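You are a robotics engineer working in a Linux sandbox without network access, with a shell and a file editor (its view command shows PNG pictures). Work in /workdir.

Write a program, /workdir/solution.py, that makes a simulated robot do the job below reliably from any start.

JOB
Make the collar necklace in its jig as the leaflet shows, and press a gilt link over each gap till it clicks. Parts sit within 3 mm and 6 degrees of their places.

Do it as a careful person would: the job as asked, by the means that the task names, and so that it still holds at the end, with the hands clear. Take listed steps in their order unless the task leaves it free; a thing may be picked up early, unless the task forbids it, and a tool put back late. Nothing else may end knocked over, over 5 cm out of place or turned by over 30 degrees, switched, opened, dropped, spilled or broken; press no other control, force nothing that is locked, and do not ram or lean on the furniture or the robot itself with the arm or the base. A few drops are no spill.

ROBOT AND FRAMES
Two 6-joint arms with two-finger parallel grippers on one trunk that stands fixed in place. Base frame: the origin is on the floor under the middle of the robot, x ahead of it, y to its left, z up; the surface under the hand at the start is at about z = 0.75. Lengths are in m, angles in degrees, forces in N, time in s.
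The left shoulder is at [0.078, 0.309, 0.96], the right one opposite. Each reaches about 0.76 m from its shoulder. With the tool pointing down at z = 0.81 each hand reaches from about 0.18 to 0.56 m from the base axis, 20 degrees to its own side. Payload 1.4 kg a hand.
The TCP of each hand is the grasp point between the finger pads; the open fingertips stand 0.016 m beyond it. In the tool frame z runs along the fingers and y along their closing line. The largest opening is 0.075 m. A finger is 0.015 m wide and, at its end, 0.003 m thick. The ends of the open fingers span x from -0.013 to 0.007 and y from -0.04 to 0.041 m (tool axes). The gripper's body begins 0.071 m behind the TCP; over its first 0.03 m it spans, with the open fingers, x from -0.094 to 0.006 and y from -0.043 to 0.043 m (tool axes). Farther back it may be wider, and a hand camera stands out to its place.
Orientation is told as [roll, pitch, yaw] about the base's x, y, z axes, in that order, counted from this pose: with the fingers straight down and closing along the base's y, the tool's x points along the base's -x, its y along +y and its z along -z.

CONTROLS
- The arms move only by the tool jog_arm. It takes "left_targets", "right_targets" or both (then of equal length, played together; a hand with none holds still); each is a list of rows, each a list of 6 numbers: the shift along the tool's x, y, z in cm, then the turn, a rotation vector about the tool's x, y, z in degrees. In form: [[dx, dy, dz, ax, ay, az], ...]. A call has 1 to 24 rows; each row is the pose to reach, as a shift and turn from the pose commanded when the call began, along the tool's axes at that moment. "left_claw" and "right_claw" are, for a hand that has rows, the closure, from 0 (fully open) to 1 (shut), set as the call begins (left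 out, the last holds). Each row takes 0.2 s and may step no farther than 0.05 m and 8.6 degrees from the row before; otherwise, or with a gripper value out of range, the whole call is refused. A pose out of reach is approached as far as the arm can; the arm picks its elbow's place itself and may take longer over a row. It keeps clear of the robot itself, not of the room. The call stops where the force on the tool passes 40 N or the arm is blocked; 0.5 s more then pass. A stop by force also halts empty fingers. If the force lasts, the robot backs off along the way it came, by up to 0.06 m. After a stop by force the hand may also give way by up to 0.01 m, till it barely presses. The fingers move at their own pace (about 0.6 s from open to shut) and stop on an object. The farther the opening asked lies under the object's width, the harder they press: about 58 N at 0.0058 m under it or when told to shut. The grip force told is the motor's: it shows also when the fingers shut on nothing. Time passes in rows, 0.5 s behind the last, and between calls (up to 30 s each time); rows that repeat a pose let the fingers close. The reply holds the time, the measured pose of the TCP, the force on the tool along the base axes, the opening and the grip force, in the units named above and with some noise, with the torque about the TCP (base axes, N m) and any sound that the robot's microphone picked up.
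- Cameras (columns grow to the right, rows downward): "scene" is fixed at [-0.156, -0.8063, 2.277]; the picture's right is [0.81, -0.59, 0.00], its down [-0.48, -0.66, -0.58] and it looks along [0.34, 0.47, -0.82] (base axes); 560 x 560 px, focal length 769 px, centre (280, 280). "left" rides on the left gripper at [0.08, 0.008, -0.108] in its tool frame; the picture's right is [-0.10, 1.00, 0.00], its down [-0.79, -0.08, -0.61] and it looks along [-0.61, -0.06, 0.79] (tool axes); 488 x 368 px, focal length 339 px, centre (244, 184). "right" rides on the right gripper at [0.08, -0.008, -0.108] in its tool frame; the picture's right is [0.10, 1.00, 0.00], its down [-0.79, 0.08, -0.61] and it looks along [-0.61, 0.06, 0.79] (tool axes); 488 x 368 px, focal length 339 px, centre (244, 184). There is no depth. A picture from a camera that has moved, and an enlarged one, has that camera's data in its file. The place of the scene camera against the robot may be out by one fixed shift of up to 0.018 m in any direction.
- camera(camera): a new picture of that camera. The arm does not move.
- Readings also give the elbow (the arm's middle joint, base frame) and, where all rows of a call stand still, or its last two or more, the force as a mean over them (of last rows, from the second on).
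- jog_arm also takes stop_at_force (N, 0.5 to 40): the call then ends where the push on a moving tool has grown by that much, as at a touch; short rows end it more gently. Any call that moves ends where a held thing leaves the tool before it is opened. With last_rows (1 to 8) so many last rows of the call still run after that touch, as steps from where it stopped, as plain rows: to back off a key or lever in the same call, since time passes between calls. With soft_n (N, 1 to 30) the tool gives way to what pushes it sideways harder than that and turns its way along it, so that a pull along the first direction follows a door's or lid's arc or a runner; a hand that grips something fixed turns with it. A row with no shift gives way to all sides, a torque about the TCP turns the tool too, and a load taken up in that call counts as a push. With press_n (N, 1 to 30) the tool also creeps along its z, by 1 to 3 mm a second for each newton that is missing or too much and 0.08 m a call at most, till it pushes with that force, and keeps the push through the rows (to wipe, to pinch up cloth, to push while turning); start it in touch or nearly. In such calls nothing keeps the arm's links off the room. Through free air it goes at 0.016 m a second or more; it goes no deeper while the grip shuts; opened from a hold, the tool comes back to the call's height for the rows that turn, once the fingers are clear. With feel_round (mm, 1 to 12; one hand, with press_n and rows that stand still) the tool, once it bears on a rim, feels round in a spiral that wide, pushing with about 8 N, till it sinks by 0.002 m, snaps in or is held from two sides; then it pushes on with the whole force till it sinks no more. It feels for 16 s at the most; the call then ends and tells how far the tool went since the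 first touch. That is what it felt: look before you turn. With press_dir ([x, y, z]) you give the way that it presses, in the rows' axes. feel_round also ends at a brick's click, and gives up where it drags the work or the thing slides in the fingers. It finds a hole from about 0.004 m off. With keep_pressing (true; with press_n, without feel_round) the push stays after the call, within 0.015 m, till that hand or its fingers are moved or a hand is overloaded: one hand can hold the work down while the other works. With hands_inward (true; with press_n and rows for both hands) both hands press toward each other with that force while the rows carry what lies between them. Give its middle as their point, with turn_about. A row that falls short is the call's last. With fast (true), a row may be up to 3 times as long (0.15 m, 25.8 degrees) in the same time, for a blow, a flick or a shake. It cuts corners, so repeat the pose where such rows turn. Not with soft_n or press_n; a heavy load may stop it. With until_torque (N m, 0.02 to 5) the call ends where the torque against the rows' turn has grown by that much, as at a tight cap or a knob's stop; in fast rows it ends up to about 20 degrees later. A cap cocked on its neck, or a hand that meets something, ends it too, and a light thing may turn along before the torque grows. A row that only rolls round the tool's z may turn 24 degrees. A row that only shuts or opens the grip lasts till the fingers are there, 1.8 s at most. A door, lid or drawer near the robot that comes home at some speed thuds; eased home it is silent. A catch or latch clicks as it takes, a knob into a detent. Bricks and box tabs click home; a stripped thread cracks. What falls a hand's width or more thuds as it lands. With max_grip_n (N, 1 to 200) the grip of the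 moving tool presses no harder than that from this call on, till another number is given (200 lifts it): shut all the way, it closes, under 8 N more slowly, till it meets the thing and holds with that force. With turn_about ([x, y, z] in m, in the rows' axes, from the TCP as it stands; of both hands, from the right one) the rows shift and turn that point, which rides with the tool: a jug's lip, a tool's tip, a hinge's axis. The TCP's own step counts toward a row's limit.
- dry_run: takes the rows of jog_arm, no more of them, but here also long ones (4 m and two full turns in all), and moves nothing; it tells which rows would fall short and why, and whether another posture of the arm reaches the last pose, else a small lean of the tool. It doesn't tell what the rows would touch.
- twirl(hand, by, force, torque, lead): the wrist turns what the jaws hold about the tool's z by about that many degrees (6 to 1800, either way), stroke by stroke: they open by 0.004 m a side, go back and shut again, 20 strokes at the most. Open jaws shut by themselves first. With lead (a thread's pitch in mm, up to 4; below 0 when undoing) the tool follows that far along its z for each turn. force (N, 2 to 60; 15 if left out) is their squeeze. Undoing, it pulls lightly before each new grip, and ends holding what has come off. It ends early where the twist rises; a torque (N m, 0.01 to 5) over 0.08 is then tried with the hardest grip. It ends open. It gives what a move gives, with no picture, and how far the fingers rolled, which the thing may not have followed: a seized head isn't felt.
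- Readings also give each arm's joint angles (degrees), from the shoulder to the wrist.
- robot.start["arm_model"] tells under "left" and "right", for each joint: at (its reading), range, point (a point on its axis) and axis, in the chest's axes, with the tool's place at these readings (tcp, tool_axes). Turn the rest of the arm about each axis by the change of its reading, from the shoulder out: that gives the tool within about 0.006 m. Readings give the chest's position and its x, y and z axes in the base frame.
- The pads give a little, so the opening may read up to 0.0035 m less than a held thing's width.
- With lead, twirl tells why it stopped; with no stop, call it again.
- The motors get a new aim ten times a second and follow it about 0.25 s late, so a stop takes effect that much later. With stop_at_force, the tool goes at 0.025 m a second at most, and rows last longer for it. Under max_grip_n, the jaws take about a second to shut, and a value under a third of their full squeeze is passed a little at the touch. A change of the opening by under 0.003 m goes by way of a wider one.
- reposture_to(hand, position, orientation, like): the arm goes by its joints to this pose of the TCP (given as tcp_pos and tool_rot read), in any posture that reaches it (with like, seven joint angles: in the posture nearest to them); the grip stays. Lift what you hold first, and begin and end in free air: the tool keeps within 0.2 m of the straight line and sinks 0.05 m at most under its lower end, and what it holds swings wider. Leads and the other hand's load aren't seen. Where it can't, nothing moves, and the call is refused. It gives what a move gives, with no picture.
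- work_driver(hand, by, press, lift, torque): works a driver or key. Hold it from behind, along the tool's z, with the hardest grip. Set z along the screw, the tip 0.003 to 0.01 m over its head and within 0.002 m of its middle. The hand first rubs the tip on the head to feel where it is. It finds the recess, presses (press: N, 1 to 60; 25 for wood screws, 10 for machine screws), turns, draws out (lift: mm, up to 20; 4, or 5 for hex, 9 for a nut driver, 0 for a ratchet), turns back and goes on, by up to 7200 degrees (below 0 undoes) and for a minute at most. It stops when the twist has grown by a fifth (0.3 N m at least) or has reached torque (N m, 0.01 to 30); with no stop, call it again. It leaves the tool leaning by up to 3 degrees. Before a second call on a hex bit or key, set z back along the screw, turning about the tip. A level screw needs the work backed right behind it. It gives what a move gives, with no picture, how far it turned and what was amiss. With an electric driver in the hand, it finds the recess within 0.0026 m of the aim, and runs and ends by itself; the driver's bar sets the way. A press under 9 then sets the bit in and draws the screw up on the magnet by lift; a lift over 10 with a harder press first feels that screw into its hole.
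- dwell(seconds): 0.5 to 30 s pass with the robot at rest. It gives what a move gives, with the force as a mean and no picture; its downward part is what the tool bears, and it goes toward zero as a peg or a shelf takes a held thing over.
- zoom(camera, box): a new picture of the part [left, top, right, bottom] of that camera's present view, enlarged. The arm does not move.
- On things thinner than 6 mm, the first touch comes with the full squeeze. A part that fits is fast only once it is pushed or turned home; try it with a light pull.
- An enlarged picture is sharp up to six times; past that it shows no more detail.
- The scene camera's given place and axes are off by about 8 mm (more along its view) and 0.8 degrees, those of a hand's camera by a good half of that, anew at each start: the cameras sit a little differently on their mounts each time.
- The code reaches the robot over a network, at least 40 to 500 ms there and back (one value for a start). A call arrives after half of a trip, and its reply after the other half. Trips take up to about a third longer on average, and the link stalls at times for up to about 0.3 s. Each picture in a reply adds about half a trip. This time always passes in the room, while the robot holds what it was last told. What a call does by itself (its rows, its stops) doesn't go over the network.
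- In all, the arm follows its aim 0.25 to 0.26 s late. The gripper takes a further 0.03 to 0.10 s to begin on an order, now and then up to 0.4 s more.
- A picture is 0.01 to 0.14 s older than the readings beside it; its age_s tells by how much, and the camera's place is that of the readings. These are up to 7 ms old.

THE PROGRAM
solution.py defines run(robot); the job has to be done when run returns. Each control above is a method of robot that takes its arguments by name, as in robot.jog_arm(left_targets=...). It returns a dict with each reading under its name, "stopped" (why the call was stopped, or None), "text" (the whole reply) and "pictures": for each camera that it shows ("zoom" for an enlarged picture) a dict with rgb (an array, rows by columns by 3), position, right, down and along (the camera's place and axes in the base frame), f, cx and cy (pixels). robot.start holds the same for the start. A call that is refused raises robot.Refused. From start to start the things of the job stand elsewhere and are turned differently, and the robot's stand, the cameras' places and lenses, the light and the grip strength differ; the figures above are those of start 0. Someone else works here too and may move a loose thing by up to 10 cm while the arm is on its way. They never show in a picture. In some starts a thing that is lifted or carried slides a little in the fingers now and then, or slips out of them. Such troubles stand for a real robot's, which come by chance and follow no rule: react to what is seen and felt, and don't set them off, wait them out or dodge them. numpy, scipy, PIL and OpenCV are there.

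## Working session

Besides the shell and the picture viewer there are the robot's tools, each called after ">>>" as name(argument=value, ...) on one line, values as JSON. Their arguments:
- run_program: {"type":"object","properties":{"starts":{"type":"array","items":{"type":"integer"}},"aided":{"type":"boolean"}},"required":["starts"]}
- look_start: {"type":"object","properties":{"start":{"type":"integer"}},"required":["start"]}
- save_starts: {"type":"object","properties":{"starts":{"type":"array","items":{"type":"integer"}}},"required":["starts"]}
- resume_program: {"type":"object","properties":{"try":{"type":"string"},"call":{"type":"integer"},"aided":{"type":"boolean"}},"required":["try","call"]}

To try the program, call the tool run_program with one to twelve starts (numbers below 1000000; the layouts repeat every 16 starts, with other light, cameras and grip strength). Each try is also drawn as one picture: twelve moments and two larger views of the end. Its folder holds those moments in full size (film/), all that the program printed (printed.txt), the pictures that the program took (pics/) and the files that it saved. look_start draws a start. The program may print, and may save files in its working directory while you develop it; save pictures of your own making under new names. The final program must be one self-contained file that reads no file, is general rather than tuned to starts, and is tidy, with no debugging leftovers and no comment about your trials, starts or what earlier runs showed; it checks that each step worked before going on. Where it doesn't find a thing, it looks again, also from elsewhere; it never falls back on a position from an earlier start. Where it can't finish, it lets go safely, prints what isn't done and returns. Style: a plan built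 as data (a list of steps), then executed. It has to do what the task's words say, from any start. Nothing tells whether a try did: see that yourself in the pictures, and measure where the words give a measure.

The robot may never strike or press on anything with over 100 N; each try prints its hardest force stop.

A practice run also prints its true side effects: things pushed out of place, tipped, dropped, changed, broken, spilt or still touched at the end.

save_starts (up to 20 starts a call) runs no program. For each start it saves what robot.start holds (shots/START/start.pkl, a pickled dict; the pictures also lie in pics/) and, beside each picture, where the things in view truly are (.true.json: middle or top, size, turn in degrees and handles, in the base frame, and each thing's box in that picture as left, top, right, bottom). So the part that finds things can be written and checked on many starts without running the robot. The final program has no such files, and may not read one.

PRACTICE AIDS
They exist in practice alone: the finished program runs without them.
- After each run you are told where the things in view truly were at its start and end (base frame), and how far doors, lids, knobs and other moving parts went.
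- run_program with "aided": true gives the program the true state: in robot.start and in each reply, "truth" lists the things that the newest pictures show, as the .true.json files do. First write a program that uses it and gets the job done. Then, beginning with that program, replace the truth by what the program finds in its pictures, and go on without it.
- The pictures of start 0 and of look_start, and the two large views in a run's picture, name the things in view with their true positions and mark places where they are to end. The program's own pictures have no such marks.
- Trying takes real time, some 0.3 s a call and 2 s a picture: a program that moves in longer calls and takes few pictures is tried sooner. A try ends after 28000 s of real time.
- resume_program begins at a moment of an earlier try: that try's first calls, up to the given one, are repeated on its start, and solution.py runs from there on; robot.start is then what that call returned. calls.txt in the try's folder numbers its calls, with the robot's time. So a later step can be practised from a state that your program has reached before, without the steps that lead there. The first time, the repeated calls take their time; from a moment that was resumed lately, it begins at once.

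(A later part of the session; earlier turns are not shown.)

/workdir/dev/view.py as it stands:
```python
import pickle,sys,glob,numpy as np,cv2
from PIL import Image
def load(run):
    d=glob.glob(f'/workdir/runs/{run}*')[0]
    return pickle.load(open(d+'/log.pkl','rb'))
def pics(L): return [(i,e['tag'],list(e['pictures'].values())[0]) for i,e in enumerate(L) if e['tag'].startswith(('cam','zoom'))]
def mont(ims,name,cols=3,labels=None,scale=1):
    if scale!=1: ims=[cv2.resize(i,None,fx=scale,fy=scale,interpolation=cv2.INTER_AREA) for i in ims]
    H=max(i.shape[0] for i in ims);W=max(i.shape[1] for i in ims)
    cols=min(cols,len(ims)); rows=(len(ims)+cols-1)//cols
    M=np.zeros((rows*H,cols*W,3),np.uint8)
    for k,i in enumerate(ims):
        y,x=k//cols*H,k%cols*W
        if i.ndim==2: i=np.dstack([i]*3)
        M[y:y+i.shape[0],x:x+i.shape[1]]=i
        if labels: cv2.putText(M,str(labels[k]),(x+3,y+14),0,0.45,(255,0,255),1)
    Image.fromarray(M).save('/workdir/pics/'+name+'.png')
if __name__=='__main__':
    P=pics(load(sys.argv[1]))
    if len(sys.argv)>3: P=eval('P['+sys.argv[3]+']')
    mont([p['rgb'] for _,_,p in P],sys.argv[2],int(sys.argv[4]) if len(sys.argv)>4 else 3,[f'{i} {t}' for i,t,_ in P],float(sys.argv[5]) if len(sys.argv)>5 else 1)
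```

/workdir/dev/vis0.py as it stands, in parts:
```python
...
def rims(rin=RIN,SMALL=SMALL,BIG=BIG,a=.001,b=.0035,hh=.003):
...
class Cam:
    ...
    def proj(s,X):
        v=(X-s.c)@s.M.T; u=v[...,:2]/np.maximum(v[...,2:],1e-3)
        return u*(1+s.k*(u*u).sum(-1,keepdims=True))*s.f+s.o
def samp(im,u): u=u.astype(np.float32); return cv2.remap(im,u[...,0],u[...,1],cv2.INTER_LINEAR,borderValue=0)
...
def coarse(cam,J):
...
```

>>> run_program(starts=[17,18,19,20,21,22,23,24,25,27,28,29], aided=true)

```text
start 17: the program ran to its end; ended at 33 s after 26 calls; force stops 0; side effects: none; picture: runs/009_start17/film.png
truly, at the start (base frame, m): centre plaque middle [0.318, -0.339, 0.763], turned -166.0 degrees; painted plaque middle [0.417, 0.316, 0.763], turned -105.0 degrees; painted plaque middle [0.567, 0.312, 0.763], turned -22.0 degrees; painted plaque middle [0.294, 0.162, 0.763], turned 38.0 degrees; painted plaque middle [0.507, 0.136, 0.763], turned 102.0 degrees; painted plaque middle [0.305, 0.273, 0.763], turned -160.0 degrees; painted plaque middle [0.405, 0.124, 0.763], turned -42.0 degrees; painted plaque middle [0.29, 0.085, 0.763], turned -82.0 degrees; painted plaque middle [0.521, 0.221, 0.763], turned 125.0 degrees; gilt link middle [0.582, -0.282, 0.766], turned 8.0 degrees; gilt link middle [0.568, -0.406, 0.766], turned 20.0 degrees; gilt link middle [0.516, -0.281, 0.764], turned -155.0 degrees; gilt link middle [0.45, -0.333, 0.766], turned 126.0 degrees; gilt link middle [0.295, -0.259, 0.766], turned -37.0 degrees; gilt link middle [0.52, -0.429, 0.761], turned 56.0 degrees; gilt link middle [0.4, -0.267, 0.764], turned 99.0 degrees
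truly, at the end (base frame, m): centre plaque middle [0.318, -0.339, 0.763], turned -166.0 degrees; painted plaque middle [0.417, 0.316, 0.763], turned -105.0 degrees; painted plaque middle [0.567, 0.312, 0.763], turned -22.0 degrees; painted plaque middle [0.294, 0.162, 0.763], turned 38.0 degrees; painted plaque middle [0.507, 0.136, 0.763], turned 102.0 degrees; painted plaque middle [0.305, 0.273, 0.763], turned -160.0 degrees; painted plaque middle [0.405, 0.124, 0.763], turned -42.0 degrees; painted plaque middle [0.29, 0.085, 0.763], turned -82.0 degrees; painted plaque middle [0.521, 0.221, 0.763], turned 125.0 degrees; gilt link middle [0.582, -0.282, 0.766], turned 8.0 degrees; gilt link middle [0.568, -0.406, 0.766], turned 20.0 degrees; gilt link middle [0.516, -0.281, 0.764], turned -155.0 degrees; gilt link middle [0.45, -0.333, 0.766], turned 126.0 degrees; gilt link middle [0.295, -0.259, 0.766], turned -37.0 degrees; gilt link middle [0.52, -0.429, 0.761], turned 56.0 degrees; gilt link middle [0.4, -0.267, 0.764], turned 99.0 degrees

start 18: the program ran to its end; ended at 36 s after 26 calls; force stops 0; side effects: none; picture: runs/009_start18/film.png
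truly, at the start (base frame, m): centre plaque middle [0.258, -0.36, 0.763], turned 1.0 degrees; painted plaque middle [0.447, 0.09, 0.763], turned 90.0 degrees; painted plaque middle [0.281, 0.178, 0.763], turned 157.0 degrees; painted plaque middle [0.392, 0.177, 0.763], turned -138.0 degrees; painted plaque middle [0.311, 0.09, 0.763], turned 90.0 degrees; painted plaque middle [0.394, 0.279, 0.762], turned -35.0 degrees; painted plaque middle [0.487, 0.247, 0.763], turned -112.0 degrees; gilt link middle [0.515, -0.355, 0.758], turned -46.0 degrees; gilt link middle [0.46, -0.459, 0.766], turned -75.0 degrees; gilt link middle [0.412, -0.367, 0.766], turned -90.0 degrees; gilt link middle [0.313, -0.499, 0.758], turned 124.0 degrees; gilt link middle [0.392, -0.454, 0.766], turned -162.0 degrees; gilt link middle [0.241, -0.424, 0.766], turned 41.0 degrees; gilt link middle [0.272, -0.273, 0.766], turned 10.0 degrees; gilt link middle [0.352, -0.284, 0.766], turned -110.0 degrees; necklace jig middle [0.361, -0.1, 0.765], turned -90.0 degrees
truly, at the end (base frame, m): centre plaque middle [0.258, -0.36, 0.763], turned 1.0 degrees; painted plaque middle [0.447, 0.09, 0.763], turned 90.0 degrees; painted plaque middle [0.281, 0.178, 0.763], turned 157.0 degrees; painted plaque middle [0.392, 0.177, 0.763], turned -138.0 degrees; painted plaque middle [0.311, 0.09, 0.763], turned 90.0 degrees; painted plaque middle [0.394, 0.279, 0.762], turned -35.0 degrees; painted plaque middle [0.179, -0.075, 0.761], turned -91.0 degrees; painted plaque middle [0.487, 0.247, 0.763], turned -112.0 degrees; gilt link middle [0.515, -0.355, 0.758], turned -46.0 degrees; gilt link middle [0.46, -0.459, 0.766], turned -75.0 degrees; gilt link middle [0.412, -0.367, 0.766], turned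 -90.0 degrees; gilt link middle [0.313, -0.499, 0.758], turned 124.0 degrees; gilt link middle [0.392, -0.454, 0.766], turned -162.0 degrees; gilt link middle [0.241, -0.424, 0.766], turned 41.0 degrees; gilt link middle [0.272, -0.273, 0.766], turned 10.0 degrees; gilt link middle [0.352, -0.284, 0.766], turned -110.0 degrees

start 19: the program ran to its end; ended at 32 s after 26 calls; force stops 0; side effects: none; picture: runs/009_start19/film.png
truly, at the start (base frame, m): centre plaque middle [0.466, -0.39, 0.76], turned 156.0 degrees; painted plaque middle [0.383, 0.381, 0.761], turned -73.0 degrees; painted plaque middle [0.612, 0.203, 0.763], turned -90.0 degrees; painted plaque middle [0.405, 0.282, 0.763], turned 42.0 degrees; painted plaque middle [0.331, 0.214, 0.762], turned -87.0 degrees; painted plaque middle [0.417, 0.192, 0.763], turned 21.0 degrees; painted plaque middle [0.535, 0.21, 0.763], turned 152.0 degrees; painted plaque middle [0.476, 0.3, 0.763], turned -104.0 degrees; painted plaque middle [0.588, 0.292, 0.763], turned 94.0 degrees; gilt link middle [0.601, -0.18, 0.768], turned -70.0 degrees; gilt link middle [0.693, -0.214, 0.758], turned 50.0 degrees; gilt link middle [0.692, -0.338, 0.758], turned -160.0 degrees; gilt link middle [0.491, -0.246, 0.768], turned 54.0 degrees; gilt link middle [0.519, -0.18, 0.766], turned 58.0 degrees; gilt link middle [0.431, -0.163, 0.766], turned -13.0 degrees; gilt link middle [0.391, -0.317, 0.766], turned 34.0 degrees
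truly, at the end (base frame, m): centre plaque middle [0.466, -0.39, 0.76], turned 156.0 degrees; painted plaque middle [0.383, 0.381, 0.761], turned -73.0 degrees; painted plaque middle [0.612, 0.203, 0.763], turned -90.0 degrees; painted plaque middle [0.405, 0.282, 0.763], turned 42.0 degrees; painted plaque middle [0.331, 0.214, 0.762], turned -87.0 degrees; painted plaque middle [0.417, 0.192, 0.763], turned 21.0 degrees; painted plaque middle [0.535, 0.21, 0.763], turned 152.0 degrees; painted plaque middle [0.476, 0.3, 0.763], turned -104.0 degrees; painted plaque middle [0.588, 0.292, 0.763], turned 94.0 degrees; gilt link middle [0.601, -0.18, 0.768], turned -70.0 degrees; gilt link middle [0.693, -0.214, 0.758], turned 50.0 degrees; gilt link middle [0.692, -0.338, 0.758], turned -160.0 degrees; gilt link middle [0.491, -0.246, 0.768], turned 54.0 degrees; gilt link middle [0.519, -0.18, 0.766], turned 58.0 degrees; gilt link middle [0.391, -0.317, 0.766], turned 34.0 degrees; gilt link middle [0.548, -0.338, 0.767], turned -60.0 degrees

start 20: the program ran to its end; ended at 35 s after 26 calls; force stops 0; side effects: none; picture: runs/009_start20/film.png
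truly, at the start (base frame, m): centre plaque middle [0.305, -0.32, 0.763], turned -106.0 degrees; painted plaque middle [0.359, 0.278, 0.762], turned 89.0 degrees; painted plaque middle [0.547, 0.09, 0.763], turned 90.0 degrees; painted plaque middle [0.291, 0.08, 0.763], turned -6.0 degrees; painted plaque middle [0.479, 0.09, 0.763], turned 90.0 degrees; painted plaque middle [0.298, 0.166, 0.763], turned 173.0 degrees; painted plaque middle [0.392, 0.177, 0.763], turned -27.0 degrees; painted plaque middle [0.48, 0.276, 0.762], turned -37.0 degrees; painted plaque middle [0.547, 0.19, 0.763], turned 90.0 degrees; gilt link middle [0.634, -0.31, 0.758], turned 34.0 degrees; gilt link middle [0.629, -0.445, 0.758], turned 7.0 degrees; gilt link middle [0.496, -0.502, 0.758], turned 104.0 degrees; gilt link middle [0.311, -0.408, 0.766], turned 170.0 degrees; gilt link middle [0.37, -0.418, 0.766], turned -153.0 degrees; gilt link middle [0.434, -0.499, 0.758], turned -75.0 degrees; gilt link middle [0.305, -0.147, 0.766], turned 2.0 degrees
truly, at the end (base frame, m): centre plaque middle [0.305, -0.32, 0.763], turned -106.0 degrees; painted plaque middle [0.359, 0.278, 0.762], turned 89.0 degrees; painted plaque middle [0.547, 0.09, 0.763], turned 90.0 degrees; painted plaque middle [0.291, 0.08, 0.763], turned -6.0 degrees; painted plaque middle [0.479, 0.09, 0.763], turned 90.0 degrees; painted plaque middle [0.298, 0.166, 0.763], turned 173.0 degrees; painted plaque middle [0.392, 0.177, 0.763], turned -27.0 degrees; painted plaque middle [0.48, 0.276, 0.762], turned -37.0 degrees; painted plaque middle [0.547, 0.19, 0.763], turned 90.0 degrees; gilt link middle [0.634, -0.31, 0.758], turned 34.0 degrees; gilt link middle [0.629, -0.445, 0.758], turned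 7.0 degrees; gilt link middle [0.496, -0.502, 0.758], turned 104.0 degrees; gilt link middle [0.311, -0.408, 0.766], turned 170.0 degrees; gilt link middle [0.37, -0.418, 0.766], turned -153.0 degrees; gilt link middle [0.434, -0.499, 0.758], turned -75.0 degrees; gilt link middle [0.471, -0.466, 0.766], turned 9.0 degrees

start 21: the program ran to its end; ended at 35 s after 26 calls; force stops 0; side effects: none; picture: runs/009_start21/film.png
truly, at the start (base frame, m): centre plaque middle [0.37, -0.277, 0.763], turned -36.0 degrees; painted plaque middle [0.535, 0.335, 0.763], turned 63.0 degrees; painted plaque middle [0.601, 0.16, 0.763], turned 179.0 degrees; painted plaque middle [0.356, 0.319, 0.763], turned 11.0 degrees; painted plaque middle [0.433, 0.372, 0.763], turned 85.0 degrees; painted plaque middle [0.463, 0.223, 0.763], turned -109.0 degrees; painted plaque middle [0.561, 0.251, 0.763], turned 180.0 degrees; painted plaque middle [0.355, 0.241, 0.763], turned 52.0 degrees; painted plaque middle [0.624, 0.34, 0.763], turned 93.0 degrees; gilt link middle [0.597, -0.358, 0.766], turned 77.0 degrees; gilt link middle [0.671, -0.216, 0.764], turned 109.0 degrees; gilt link middle [0.674, -0.299, 0.758], turned 117.0 degrees; gilt link middle [0.35, -0.088, 0.766], turned 79.0 degrees; gilt link middle [0.487, -0.179, 0.768], turned -39.0 degrees; gilt link middle [0.537, -0.345, 0.764], turned -140.0 degrees; gilt link middle [0.425, -0.351, 0.766], turned -180.0 degrees
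truly, at the end (base frame, m): centre plaque middle [0.37, -0.277, 0.763], turned -36.0 degrees; painted plaque middle [0.535, 0.335, 0.763], turned 63.0 degrees; painted plaque middle [0.601, 0.16, 0.763], turned 179.0 degrees; painted plaque middle [0.356, 0.319, 0.763], turned 11.0 degrees; painted plaque middle [0.433, 0.372, 0.763], turned 85.0 degrees; painted plaque middle [0.463, 0.223, 0.763], turned -109.0 degrees; painted plaque middle [0.561, 0.251, 0.763], turned 180.0 degrees; painted plaque middle [0.355, 0.241, 0.763], turned 52.0 degrees; painted plaque middle [0.624, 0.34, 0.763], turned 93.0 degrees; gilt link middle [0.597, -0.358, 0.766], turned 77.0 degrees; gilt link middle [0.671, -0.216, 0.764], turned 109.0 degrees; gilt link middle [0.674, -0.299, 0.758], turned 117.0 degrees; gilt link middle [0.35, -0.088, 0.766], turned 79.0 degrees; gilt link middle [0.487, -0.179, 0.768], turned -39.0 degrees; gilt link middle [0.537, -0.345, 0.764], turned -140.0 degrees; gilt link middle [0.398, -0.186, 0.766], turned -165.0 degrees

start 22: the program ran to its end; ended at 38 s after 26 calls; force stops 0; side effects: none; picture: runs/009_start22/film.png
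truly, at the start (base frame, m): centre plaque middle [0.258, -0.284, 0.763], turned 147.0 degrees; painted plaque middle [0.351, 0.352, 0.763], turned 75.0 degrees; painted plaque middle [0.534, 0.284, 0.763], turned -96.0 degrees; painted plaque middle [0.448, 0.383, 0.76], turned 161.0 degrees; painted plaque middle [0.429, 0.19, 0.763], turned 90.0 degrees; painted plaque middle [0.446, 0.305, 0.763], turned -66.0 degrees; painted plaque middle [0.367, 0.274, 0.763], turned -30.0 degrees; painted plaque middle [0.264, 0.377, 0.761], turned 173.0 degrees; painted plaque middle [0.531, 0.362, 0.763], turned 96.0 degrees; gilt link middle [0.501, -0.18, 0.768], turned -70.0 degrees; gilt link middle [0.495, -0.293, 0.768], turned 75.0 degrees; gilt link middle [0.581, -0.299, 0.758], turned -31.0 degrees; gilt link middle [0.307, -0.209, 0.766], turned 143.0 degrees; gilt link middle [0.427, -0.34, 0.766], turned -107.0 degrees; gilt link middle [0.388, -0.357, 0.766], turned 91.0 degrees; gilt link middle [0.333, -0.35, 0.766], turned -114.0 degrees
truly, at the end (base frame, m): centre plaque middle [0.258, -0.284, 0.763], turned 147.0 degrees; painted plaque middle [0.351, 0.352, 0.763], turned 75.0 degrees; painted plaque middle [0.534, 0.284, 0.763], turned -96.0 degrees; painted plaque middle [0.448, 0.383, 0.76], turned 161.0 degrees; painted plaque middle [0.429, 0.19, 0.763], turned 90.0 degrees; painted plaque middle [0.446, 0.305, 0.763], turned -66.0 degrees; painted plaque middle [0.367, 0.274, 0.763], turned -30.0 degrees; painted plaque middle [0.264, 0.377, 0.761], turned 173.0 degrees; painted plaque middle [0.531, 0.362, 0.763], turned 96.0 degrees; gilt link middle [0.501, -0.18, 0.768], turned -70.0 degrees; gilt link middle [0.307, -0.209, 0.766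], turned 143.0 degrees; gilt link middle [0.388, -0.357, 0.766], turned 91.0 degrees; gilt link middle [0.333, -0.35, 0.766], turned -114.0 degrees; gilt link middle [0.247, 0.019, 0.766], turned 153.0 degrees; necklace jig middle [0.411, 0.0, 0.765], turned -90.0 degrees; black project board middle [0.391, 0.0, 0.758], turned -90.0 degrees

start 23: the program ran to its end; ended at 35 s after 26 calls; force stops 0; side effects: none; picture: runs/009_start23/film.png
truly, at the start (base frame, m): centre plaque middle [0.356, -0.286, 0.763], turned -98.0 degrees; painted plaque middle [0.441, 0.221, 0.763], turned -9.0 degrees; painted plaque middle [0.597, 0.14, 0.763], turned 90.0 degrees; painted plaque middle [0.362, 0.306, 0.763], turned -105.0 degrees; painted plaque middle [0.488, 0.135, 0.763], turned -38.0 degrees; painted plaque middle [0.436, 0.336, 0.761], turned 32.0 degrees; painted plaque middle [0.52, 0.324, 0.762], turned 175.0 degrees; painted plaque middle [0.393, 0.14, 0.763], turned 90.0 degrees; painted plaque middle [0.573, 0.271, 0.763], turned 1.0 degrees; gilt link middle [0.699, -0.396, 0.761], turned 139.0 degrees; gilt link middle [0.611, -0.208, 0.768], turned -123.0 degrees; gilt link middle [0.676, -0.286, 0.756], turned -74.0 degrees; gilt link middle [0.348, -0.192, 0.766], turned -22.0 degrees; gilt link middle [0.438, -0.301, 0.766], turned 45.0 degrees; gilt link middle [0.509, -0.434, 0.758], turned 164.0 degrees; gilt link middle [0.387, -0.398, 0.766], turned -134.0 degrees
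truly, at the end (base frame, m): centre plaque middle [0.356, -0.286, 0.763], turned -98.0 degrees; painted plaque middle [0.441, 0.221, 0.763], turned -9.0 degrees; painted plaque middle [0.597, 0.14, 0.763], turned 90.0 degrees; painted plaque middle [0.362, 0.306, 0.763], turned -105.0 degrees; painted plaque middle [0.488, 0.135, 0.763], turned -38.0 degrees; painted plaque middle [0.436, 0.336, 0.761], turned 32.0 degrees; painted plaque middle [0.52, 0.324, 0.762], turned 175.0 degrees; painted plaque middle [0.393, 0.14, 0.763], turned 90.0 degrees; painted plaque middle [0.573, 0.271, 0.763], turned 1.0 degrees; gilt link middle [0.699, -0.396, 0.761], turned 139.0 degrees; gilt link middle [0.611, -0.208, 0.768], turned -123.0 degrees; gilt link middle [0.676, -0.286, 0.756], turned -74.0 degrees; gilt link middle [0.348, -0.192, 0.766], turned -22.0 degrees; gilt link middle [0.438, -0.301, 0.766], turned 45.0 degrees; gilt link middle [0.509, -0.434, 0.758], turned 164.0 degrees; gilt link middle [0.387, -0.398, 0.766], turned -134.0 degrees

start 24: the program ran to its end; ended at 40 s after 26 calls; force stops 0; side effects: none; picture: runs/009_start24/film.png
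truly, at the start (base frame, m): centre plaque middle [0.297, -0.185, 0.763], turned 16.0 degrees; painted plaque middle [0.432, 0.409, 0.763], turned -180.0 degrees; painted plaque middle [0.55, 0.312, 0.763], turned -1.0 degrees; painted plaque middle [0.288, 0.361, 0.763], turned -9.0 degrees; painted plaque middle [0.509, 0.246, 0.763], turned -57.0 degrees; painted plaque middle [0.313, 0.276, 0.763], turned -132.0 degrees; painted plaque middle [0.43, 0.315, 0.763], turned -103.0 degrees; painted plaque middle [0.51, 0.43, 0.762], turned -61.0 degrees; painted plaque middle [0.576, 0.385, 0.763], turned -84.0 degrees; gilt link middle [0.563, -0.314, 0.766], turned 12.0 degrees; gilt link middle [0.626, -0.16, 0.758], turned -177.0 degrees; gilt link middle [0.606, -0.281, 0.764], turned -144.0 degrees; gilt link middle [0.34, -0.258, 0.766], turned 29.0 degrees; gilt link middle [0.502, -0.357, 0.758], turned -115.0 degrees; gilt link middle [0.377, -0.197, 0.766], turned -137.0 degrees; gilt link middle [0.331, -0.339, 0.758], turned -175.0 degrees
truly, at the end (base frame, m): centre plaque middle [0.297, -0.185, 0.763], turned 16.0 degrees; painted plaque middle [0.432, 0.409, 0.763], turned -180.0 degrees; painted plaque middle [0.55, 0.312, 0.763], turned -1.0 degrees; painted plaque middle [0.288, 0.361, 0.763], turned -9.0 degrees; painted plaque middle [0.509, 0.246, 0.763], turned -57.0 degrees; painted plaque middle [0.313, 0.276, 0.763], turned -132.0 degrees; painted plaque middle [0.43, 0.315, 0.763], turned -103.0 degrees; painted plaque middle [0.51, 0.43, 0.762], turned -61.0 degrees; painted plaque middle [0.576, 0.385, 0.763], turned -84.0 degrees; gilt link middle [0.563, -0.314, 0.766], turned 12.0 degrees; gilt link middle [0.626, -0.16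, 0.758], turned -177.0 degrees; gilt link middle [0.606, -0.281, 0.764], turned -144.0 degrees; gilt link middle [0.294, -0.11, 0.766], turned 134.0 degrees; gilt link middle [0.352, -0.105, 0.766], turned 95.0 degrees; black project board middle [0.441, 0.05, 0.758], turned -90.0 degrees; necklace jig middle [0.461, 0.05, 0.765], turned -90.0 degrees

start 25: the program ran to its end; ended at 46 s after 26 calls; force stops 0; side effects: none; picture: runs/009_start25/film.png
truly, at the start (base frame, m): centre plaque middle [0.21, -0.346, 0.763], turned -91.0 degrees; painted plaque middle [0.447, 0.14, 0.763], turned 90.0 degrees; painted plaque middle [0.367, 0.328, 0.762], turned -102.0 degrees; painted plaque middle [0.384, 0.167, 0.763], turned -60.0 degrees; painted plaque middle [0.48, 0.334, 0.76], turned 171.0 degrees; gilt link middle [0.41, -0.238, 0.766], turned 101.0 degrees; gilt link middle [0.464, -0.411, 0.766], turned -177.0 degrees; gilt link middle [0.518, -0.384, 0.758], turned -129.0 degrees; gilt link middle [0.313, -0.437, 0.758], turned 81.0 degrees; gilt link middle [0.275, -0.218, 0.766], turned -80.0 degrees; gilt link middle [0.283, -0.386, 0.766], turned -71.0 degrees; gilt link middle [0.38, -0.433, 0.756], turned 15.0 degrees; gilt link middle [0.358, -0.265, 0.766], turned -172.0 degrees; necklace jig middle [0.361, -0.05, 0.765], turned -90.0 degrees; black project board middle [0.341, -0.05, 0.758], turned -90.0 degrees; necklace leaflet middle [0.59, -0.02, 0.874], turned -90.0 degrees
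truly, at the end (base frame, m): centre plaque middle [0.21, -0.346, 0.763], turned -91.0 degrees; painted plaque middle [0.447, 0.14, 0.763], turned 90.0 degrees; painted plaque middle [0.367, 0.328, 0.762], turned -102.0 degrees; painted plaque middle [0.187, 0.153, 0.763], turned -111.0 degrees; painted plaque middle [0.384, 0.167, 0.763], turned -60.0 degrees; painted plaque middle [0.243, 0.14, 0.763], turned 90.0 degrees; painted plaque middle [0.48, 0.334, 0.76], turned 171.0 degrees; gilt link middle [0.41, -0.238, 0.766], turned 101.0 degrees; gilt link middle [0.464, -0.411, 0.766], turned -177.0 degrees; gilt link middle [0.518, -0.384, 0.758], turned -129.0 degrees; gilt link middle [0.313, -0.437, 0.758], turned 81.0 degrees; gilt link middle [0.275, -0.218, 0.766], turned -80.0 degrees; gilt link middle [0.283, -0.386, 0.766], turned -71.0 degrees; gilt link middle [0.212, -0.184, 0.766], turned -90.0 degrees; gilt link middle [0.38, -0.433, 0.756], turned 15.0 degrees; gilt link middle [0.358, -0.265, 0.766], turned -172.0 degrees
truly, parts that move: banding wheel turns from 0 (shut) to 360 (open) degrees: -0 at the start, -0 to -0 on the way, -0 at the end

start 27: the program ran to its end; ended at 33 s after 26 calls; force stops 0; side effects: none; picture: runs/009_start27/film.png
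truly, at the start (base frame, m): centre plaque middle [0.347, -0.136, 0.763], turned 164.0 degrees; painted plaque middle [0.389, 0.417, 0.763], turned 82.0 degrees; painted plaque middle [0.597, 0.24, 0.763], turned 90.0 degrees; painted plaque middle [0.337, 0.127, 0.763], turned -54.0 degrees; painted plaque middle [0.385, 0.318, 0.763], turned 70.0 degrees; painted plaque middle [0.566, 0.414, 0.763], turned 26.0 degrees; painted plaque middle [0.49, 0.334, 0.763], turned 33.0 degrees; painted plaque middle [0.339, 0.218, 0.763], turned 67.0 degrees; painted plaque middle [0.597, 0.34, 0.763], turned 90.0 degrees; gilt link middle [0.623, -0.223, 0.767], turned 14.0 degrees; gilt link middle [0.589, -0.295, 0.764], turned -46.0 degrees; gilt link middle [0.669, -0.182, 0.758], turned -3.0 degrees; gilt link middle [0.498, -0.304, 0.766], turned 80.0 degrees; gilt link middle [0.322, 0.045, 0.758], turned 111.0 degrees; gilt link middle [0.57, -0.351, 0.758], turned -131.0 degrees; gilt link middle [0.52, -0.106, 0.766], turned -91.0 degrees
truly, at the end (base frame, m): centre plaque middle [0.347, -0.136, 0.763], turned 164.0 degrees; painted plaque middle [0.389, 0.417, 0.763], turned 82.0 degrees; painted plaque middle [0.597, 0.24, 0.763], turned 90.0 degrees; painted plaque middle [0.337, 0.127, 0.763], turned -54.0 degrees; painted plaque middle [0.385, 0.318, 0.763], turned 70.0 degrees; painted plaque middle [0.566, 0.414, 0.763], turned 26.0 degrees; painted plaque middle [0.49, 0.334, 0.763], turned 33.0 degrees; painted plaque middle [0.339, 0.218, 0.763], turned 67.0 degrees; painted plaque middle [0.597, 0.34, 0.763], turned 90.0 degrees; gilt link middle [0.623, -0.223, 0.767], turned 14.0 degrees; gilt link middle [0.589, -0.295, 0.764], turned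 -46.0 degrees; gilt link middle [0.669, -0.182, 0.758], turned -3.0 degrees; gilt link middle [0.322, 0.045, 0.758], turned 111.0 degrees; gilt link middle [0.57, -0.351, 0.758], turned -131.0 degrees; gilt link middle [0.52, -0.106, 0.766], turned -91.0 degrees; black project board middle [0.491, 0.05, 0.758], turned -90.0 degrees

start 28: the program ran to its end; ended at 33 s after 26 calls; force stops 0; side effects: none; picture: runs/009_start28/film.png
truly, at the start (base frame, m): centre plaque middle [0.316, -0.18, 0.763], turned 98.0 degrees; painted plaque middle [0.288, 0.377, 0.763], turned 117.0 degrees; painted plaque middle [0.547, 0.247, 0.763], turned -96.0 degrees; painted plaque middle [0.339, 0.261, 0.763], turned -145.0 degrees; painted plaque middle [0.474, 0.383, 0.763], turned -60.0 degrees; painted plaque middle [0.432, 0.305, 0.763], turned -34.0 degrees; painted plaque middle [0.4, 0.415, 0.763], turned -89.0 degrees; painted plaque middle [0.292, 0.112, 0.763], turned 75.0 degrees; painted plaque middle [0.544, 0.377, 0.763], turned -95.0 degrees; gilt link middle [0.542, -0.136, 0.769], turned 62.0 degrees; gilt link middle [0.53, -0.304, 0.766], turned -27.0 degrees; gilt link middle [0.274, -0.066, 0.758], turned -84.0 degrees; gilt link middle [0.394, -0.197, 0.766], turned 62.0 degrees; gilt link middle [0.459, -0.353, 0.758], turned 124.0 degrees; gilt link middle [0.37, -0.104, 0.766], turned 176.0 degrees; gilt link middle [0.378, -0.298, 0.766], turned -86.0 degrees
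truly, at the end (base frame, m): centre plaque middle [0.316, -0.18, 0.763], turned 98.0 degrees; painted plaque middle [0.288, 0.377, 0.763], turned 117.0 degrees; painted plaque middle [0.547, 0.247, 0.763], turned -96.0 degrees; painted plaque middle [0.339, 0.261, 0.763], turned -145.0 degrees; painted plaque middle [0.474, 0.383, 0.763], turned -60.0 degrees; painted plaque middle [0.432, 0.305, 0.763], turned -34.0 degrees; painted plaque middle [0.4, 0.415, 0.763], turned -89.0 degrees; painted plaque middle [0.292, 0.112, 0.763], turned 75.0 degrees; painted plaque middle [0.544, 0.377, 0.763], turned -95.0 degrees; gilt link middle [0.613, -0.235, 0.756], turned -130.0 degrees; gilt link middle [0.542, -0.136, 0.769], turned 62.0 degrees; gilt link middle [0.274, -0.066, 0.758], turned -84.0 degrees; gilt link middle [0.394, -0.197, 0.766], turned 62.0 degrees; gilt link middle [0.459, -0.353, 0.758], turned 124.0 degrees; gilt link middle [0.37, -0.104, 0.766], turned 176.0 degrees; gilt link middle [0.378, -0.298, 0.766], turned -86.0 degrees

start 29: the program ran to its end; ended at 37 s after 26 calls; force stops 0; side effects: none; picture: runs/009_start29/film.png
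truly, at the start (base frame, m): centre plaque middle [0.317, -0.254, 0.763], turned 147.0 degrees; painted plaque middle [0.355, 0.373, 0.763], turned 84.0 degrees; painted plaque middle [0.538, 0.254, 0.763], turned 86.0 degrees; painted plaque middle [0.307, 0.256, 0.763], turned 15.0 degrees; painted plaque middle [0.429, 0.39, 0.76], turned -164.0 degrees; painted plaque middle [0.411, 0.19, 0.763], turned 90.0 degrees; painted plaque middle [0.479, 0.29, 0.763], turned 90.0 degrees; painted plaque middle [0.384, 0.291, 0.763], turned -88.0 degrees; painted plaque middle [0.512, 0.38, 0.761], turned -141.0 degrees; gilt link middle [0.537, -0.425, 0.756], turned 19.0 degrees; gilt link middle [0.626, -0.223, 0.758], turned 119.0 degrees; gilt link middle [0.638, -0.341, 0.758], turned -50.0 degrees; gilt link middle [0.266, -0.083, 0.758], turned 37.0 degrees; gilt link middle [0.344, -0.329, 0.766], turned -11.0 degrees; gilt link middle [0.499, -0.191, 0.768], turned 152.0 degrees; gilt link middle [0.306, -0.168, 0.766], turned -126.0 degrees
truly, at the end (base frame, m): centre plaque middle [0.317, -0.254, 0.763], turned 147.0 degrees; painted plaque middle [0.355, 0.373, 0.763], turned 84.0 degrees; painted plaque middle [0.538, 0.254, 0.763], turned 86.0 degrees; painted plaque middle [0.307, 0.256, 0.763], turned 15.0 degrees; painted plaque middle [0.429, 0.39, 0.76], turned -164.0 degrees; painted plaque middle [0.411, 0.19, 0.763], turned 90.0 degrees; painted plaque middle [0.479, 0.29, 0.763], turned 90.0 degrees; painted plaque middle [0.384, 0.291, 0.763], turned -88.0 degrees; painted plaque middle [0.512, 0.38, 0.761], turned -141.0 degrees; gilt link middle [0.537, -0.425, 0.756], turned 19.0 degrees; gilt link middle [0.626, -0.223, 0.758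], turned 119.0 degrees; gilt link middle [0.638, -0.341, 0.758], turned -50.0 degrees; gilt link middle [0.266, -0.083, 0.758], turned 37.0 degrees; gilt link middle [0.344, -0.329, 0.766], turned -11.0 degrees; gilt link middle [0.499, -0.191, 0.768], turned 152.0 degrees; gilt link middle [0.306, -0.168, 0.766], turned -126.0 degrees
```

```bash
cd /workdir/dev; ls -l --time-style=full-iso ../runs/009*/log.pkl | awk '{print $7,$9}'; python3 -c "
from view import *
ims=[];lab=[]
for d in sorted(glob.glob('../runs/009*')):
    for i,t,p in pics(load(d.split('/')[-1])):
        if 'leaflet' in t: ims.append(p['rgb'][::-1,::-1]);lab.append(d[-2:])
mont(ims,'a',4,lab,.8)"
```

```text
11:40:03.176883477 ../runs/009_start17/log.pkl
11:40:05.692883584 ../runs/009_start18/log.pkl
11:40:49.612885436 ../runs/009_start19/log.pkl
11:40:53.836885614 ../runs/009_start20/log.pkl
11:41:00.992885916 ../runs/009_start21/log.pkl
11:41:40.092887565 ../runs/009_start22/log.pkl
11:40:06.892883634 ../runs/009_start23/log.pkl
11:41:32.680887253 ../runs/009_start24/log.pkl
11:40:58.724885820 ../runs/009_start25/log.pkl
11:41:32.564887248 ../runs/009_start27/log.pkl
11:41:29.700887127 ../runs/009_start28/log.pkl
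11:40:09.796883757 ../runs/009_start29/log.pkl
```

View /workdir/pics/a.png

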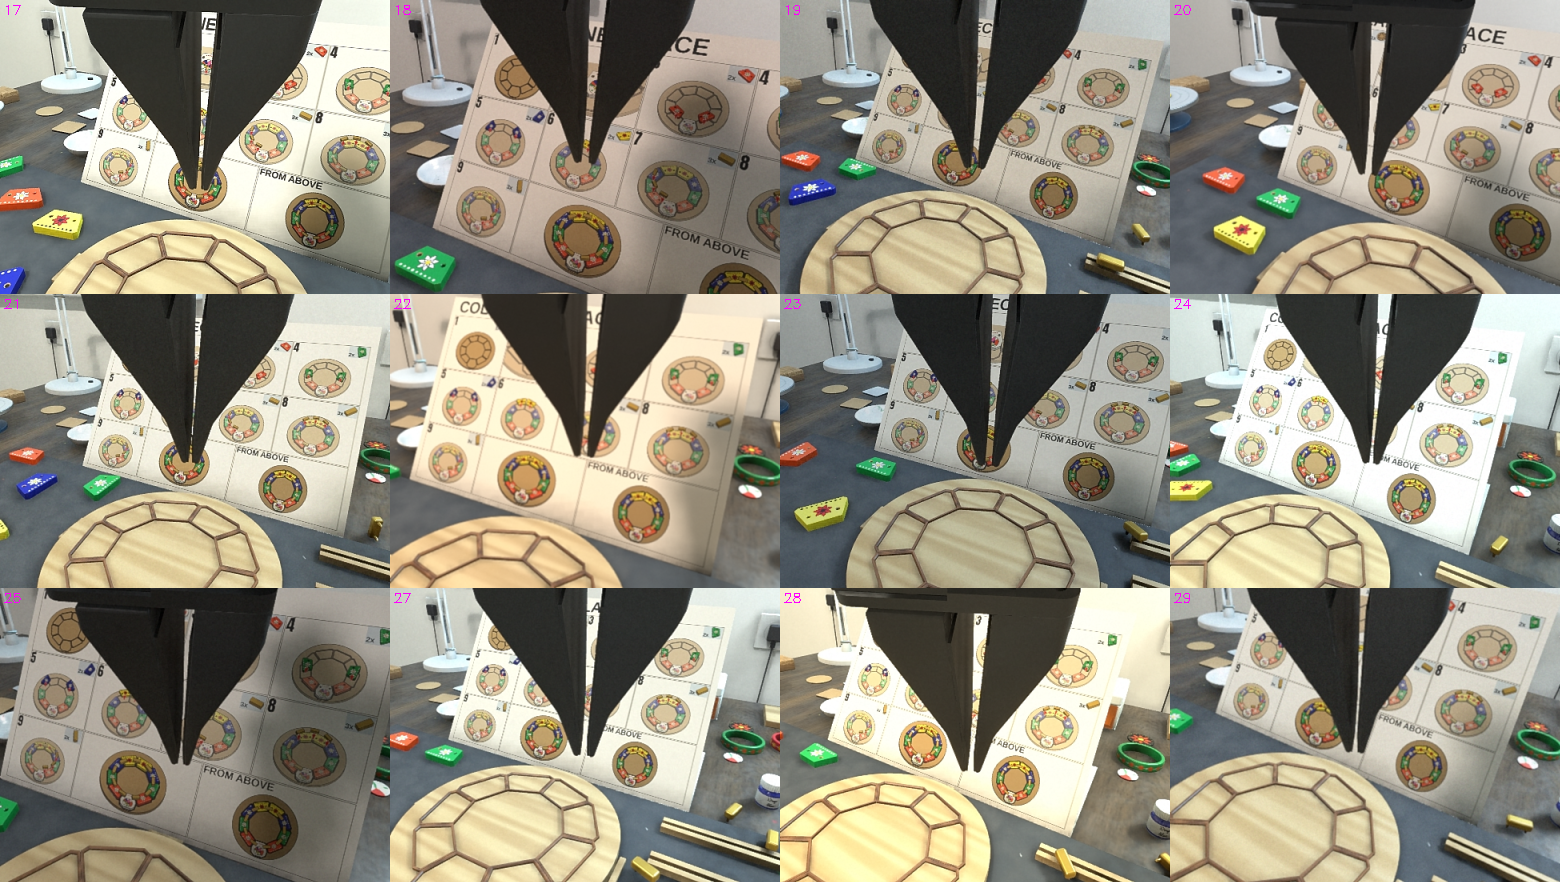

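```bash
cd /workdir/dev; cat > f1.py <<'EOF'
from view import *
ims=[];lab=[]
for s in (18,22,24,28):
    P=[p for i,t,p in pics(load(f'009_start{s}')) if 'scene' not in t]
    for k in (1,5,8):
        im=P[k]['rgb'][:250]; f=cv2.GaussianBlur(im.astype(np.float32),(0,0),.7); R,G,B=f.transpose(2,0,1)
        g=(G-B)/(G+8)
        ims.append(np.vstack([im,cv2.applyColorMap((g.clip(0,1)*255).astype(np.uint8),cv2.COLORMAP_TURBO)[...,::-1]]));lab.append(s)
ims[0][-10:,:256]=cv2.applyColorMap(np.arange(256,dtype=np.uint8)[None],cv2.COLORMAP_TURBO)[...,::-1]
mont([ims[i] for i in(0,3,6,9,1,4,7,10,2,5,8,11)],'a',4,None,.9)
EOF
python3 f1.py
```

```text
(no output)
```

View /workdir/pics/a.png

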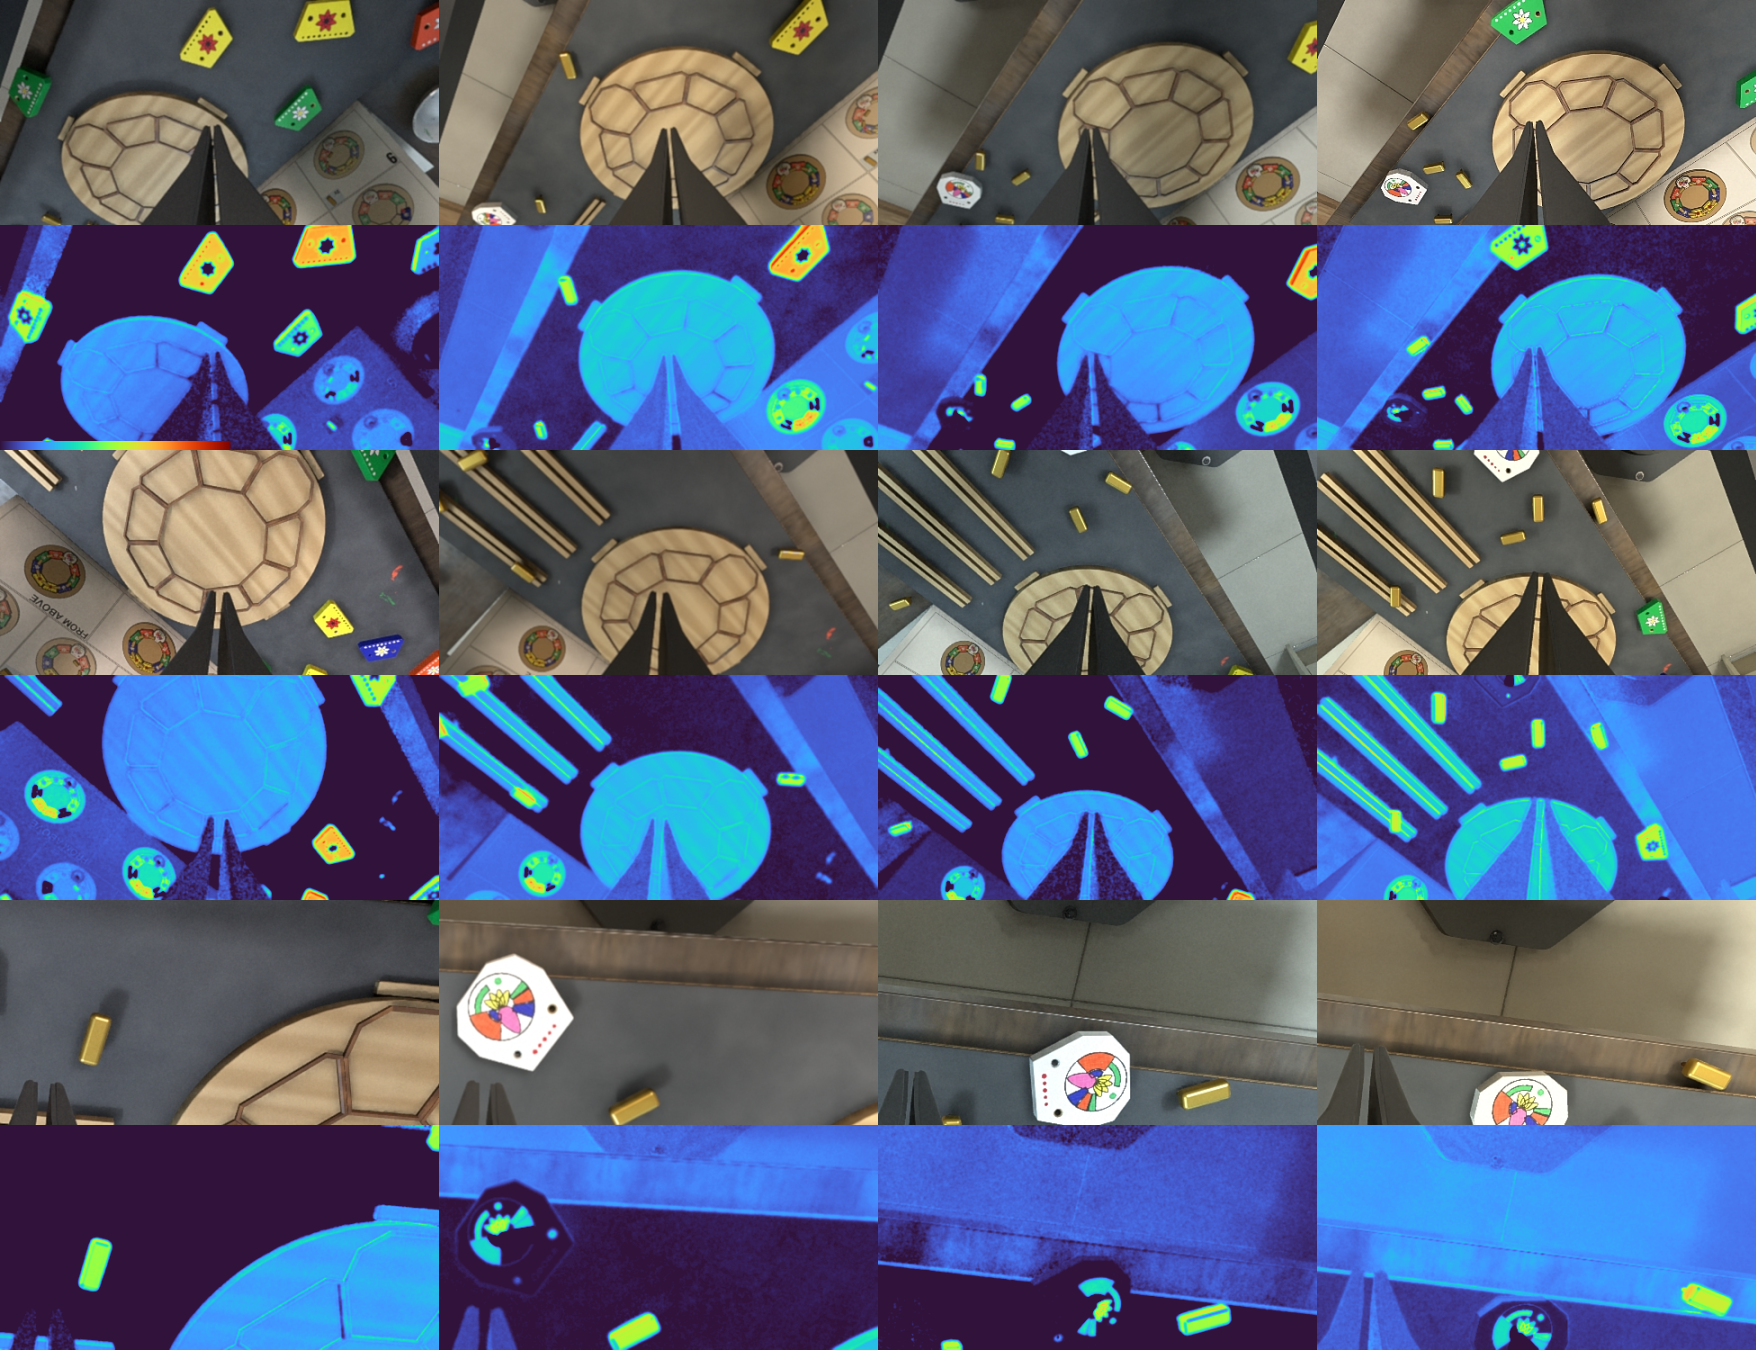

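```bash
cd /workdir/dev; cat > g3.py <<'EOF'
from view import *; import vis0; from vis0 import *
vis0.RX,vis0.RT=rims(.06224,a=.0015)
def rect(cam,x0,x1,y0,y1,z,res,J,grid):
    a,b=np.meshgrid(np.arange(y1,y0,-res),np.arange(x1,x0,-res)); X=np.stack([b+J[0],a+J[1],a*0+z],-1)
    im=samp(cam.rgb,cam.proj(X))
    for x in np.arange(-1,1,grid):
        for y in np.arange(-1,1,grid): cv2.drawMarker(im,(round((y1-y)/res),round((x1-x)/res)),(0,255,255) if abs(x)+abs(y)>1e-6 else (255,0,0),0,5)
    return im
L=load('005');P={i:p for i,_,p in pics(L)};J=np.array([.511,-.05,.77])
cam=Cam(P[4]);coarse(cam,J);fit(cam,J);z=Cam(P[3]);z.c=cam.c;z.M=cam.M
a=rect(z,-.5,.5,-.6,.6,.758,.0015,J,.1)
import json
def ld(f): p=json.load(open(f+'.json'));p['rgb']=np.array(Image.open(f+'.png').convert('RGB'));return Cam(p)
J0=np.array([.461,0,.77]);c=ld('../runs/003_start0/pics/008_zoom');coarse(c,J0);print(fit(c,J0)['n']);z0=ld('../runs/003_start0/pics/009_zoom');z0.c=c.c;z0.M=c.M
b=rect(z0,-.06,.16,-.39,-.11,.768,.00035,J0,.02)
mont([a,b],'a',2)
def back(z,u,h): d=z.M.T@np.r_[(np.array(u)-z.o)/z.f,1]; return (z.c+d*(h-z.c[2])/d[2]).round(3)
mont([pics(load('009_start25'))[0][2]['rgb'],pics(load('009_start22'))[0][2]['rgb'],pics(load('009_start23'))[0][2]['rgb']],'b')
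EOF
python3 g3.py
```

```text
151
```

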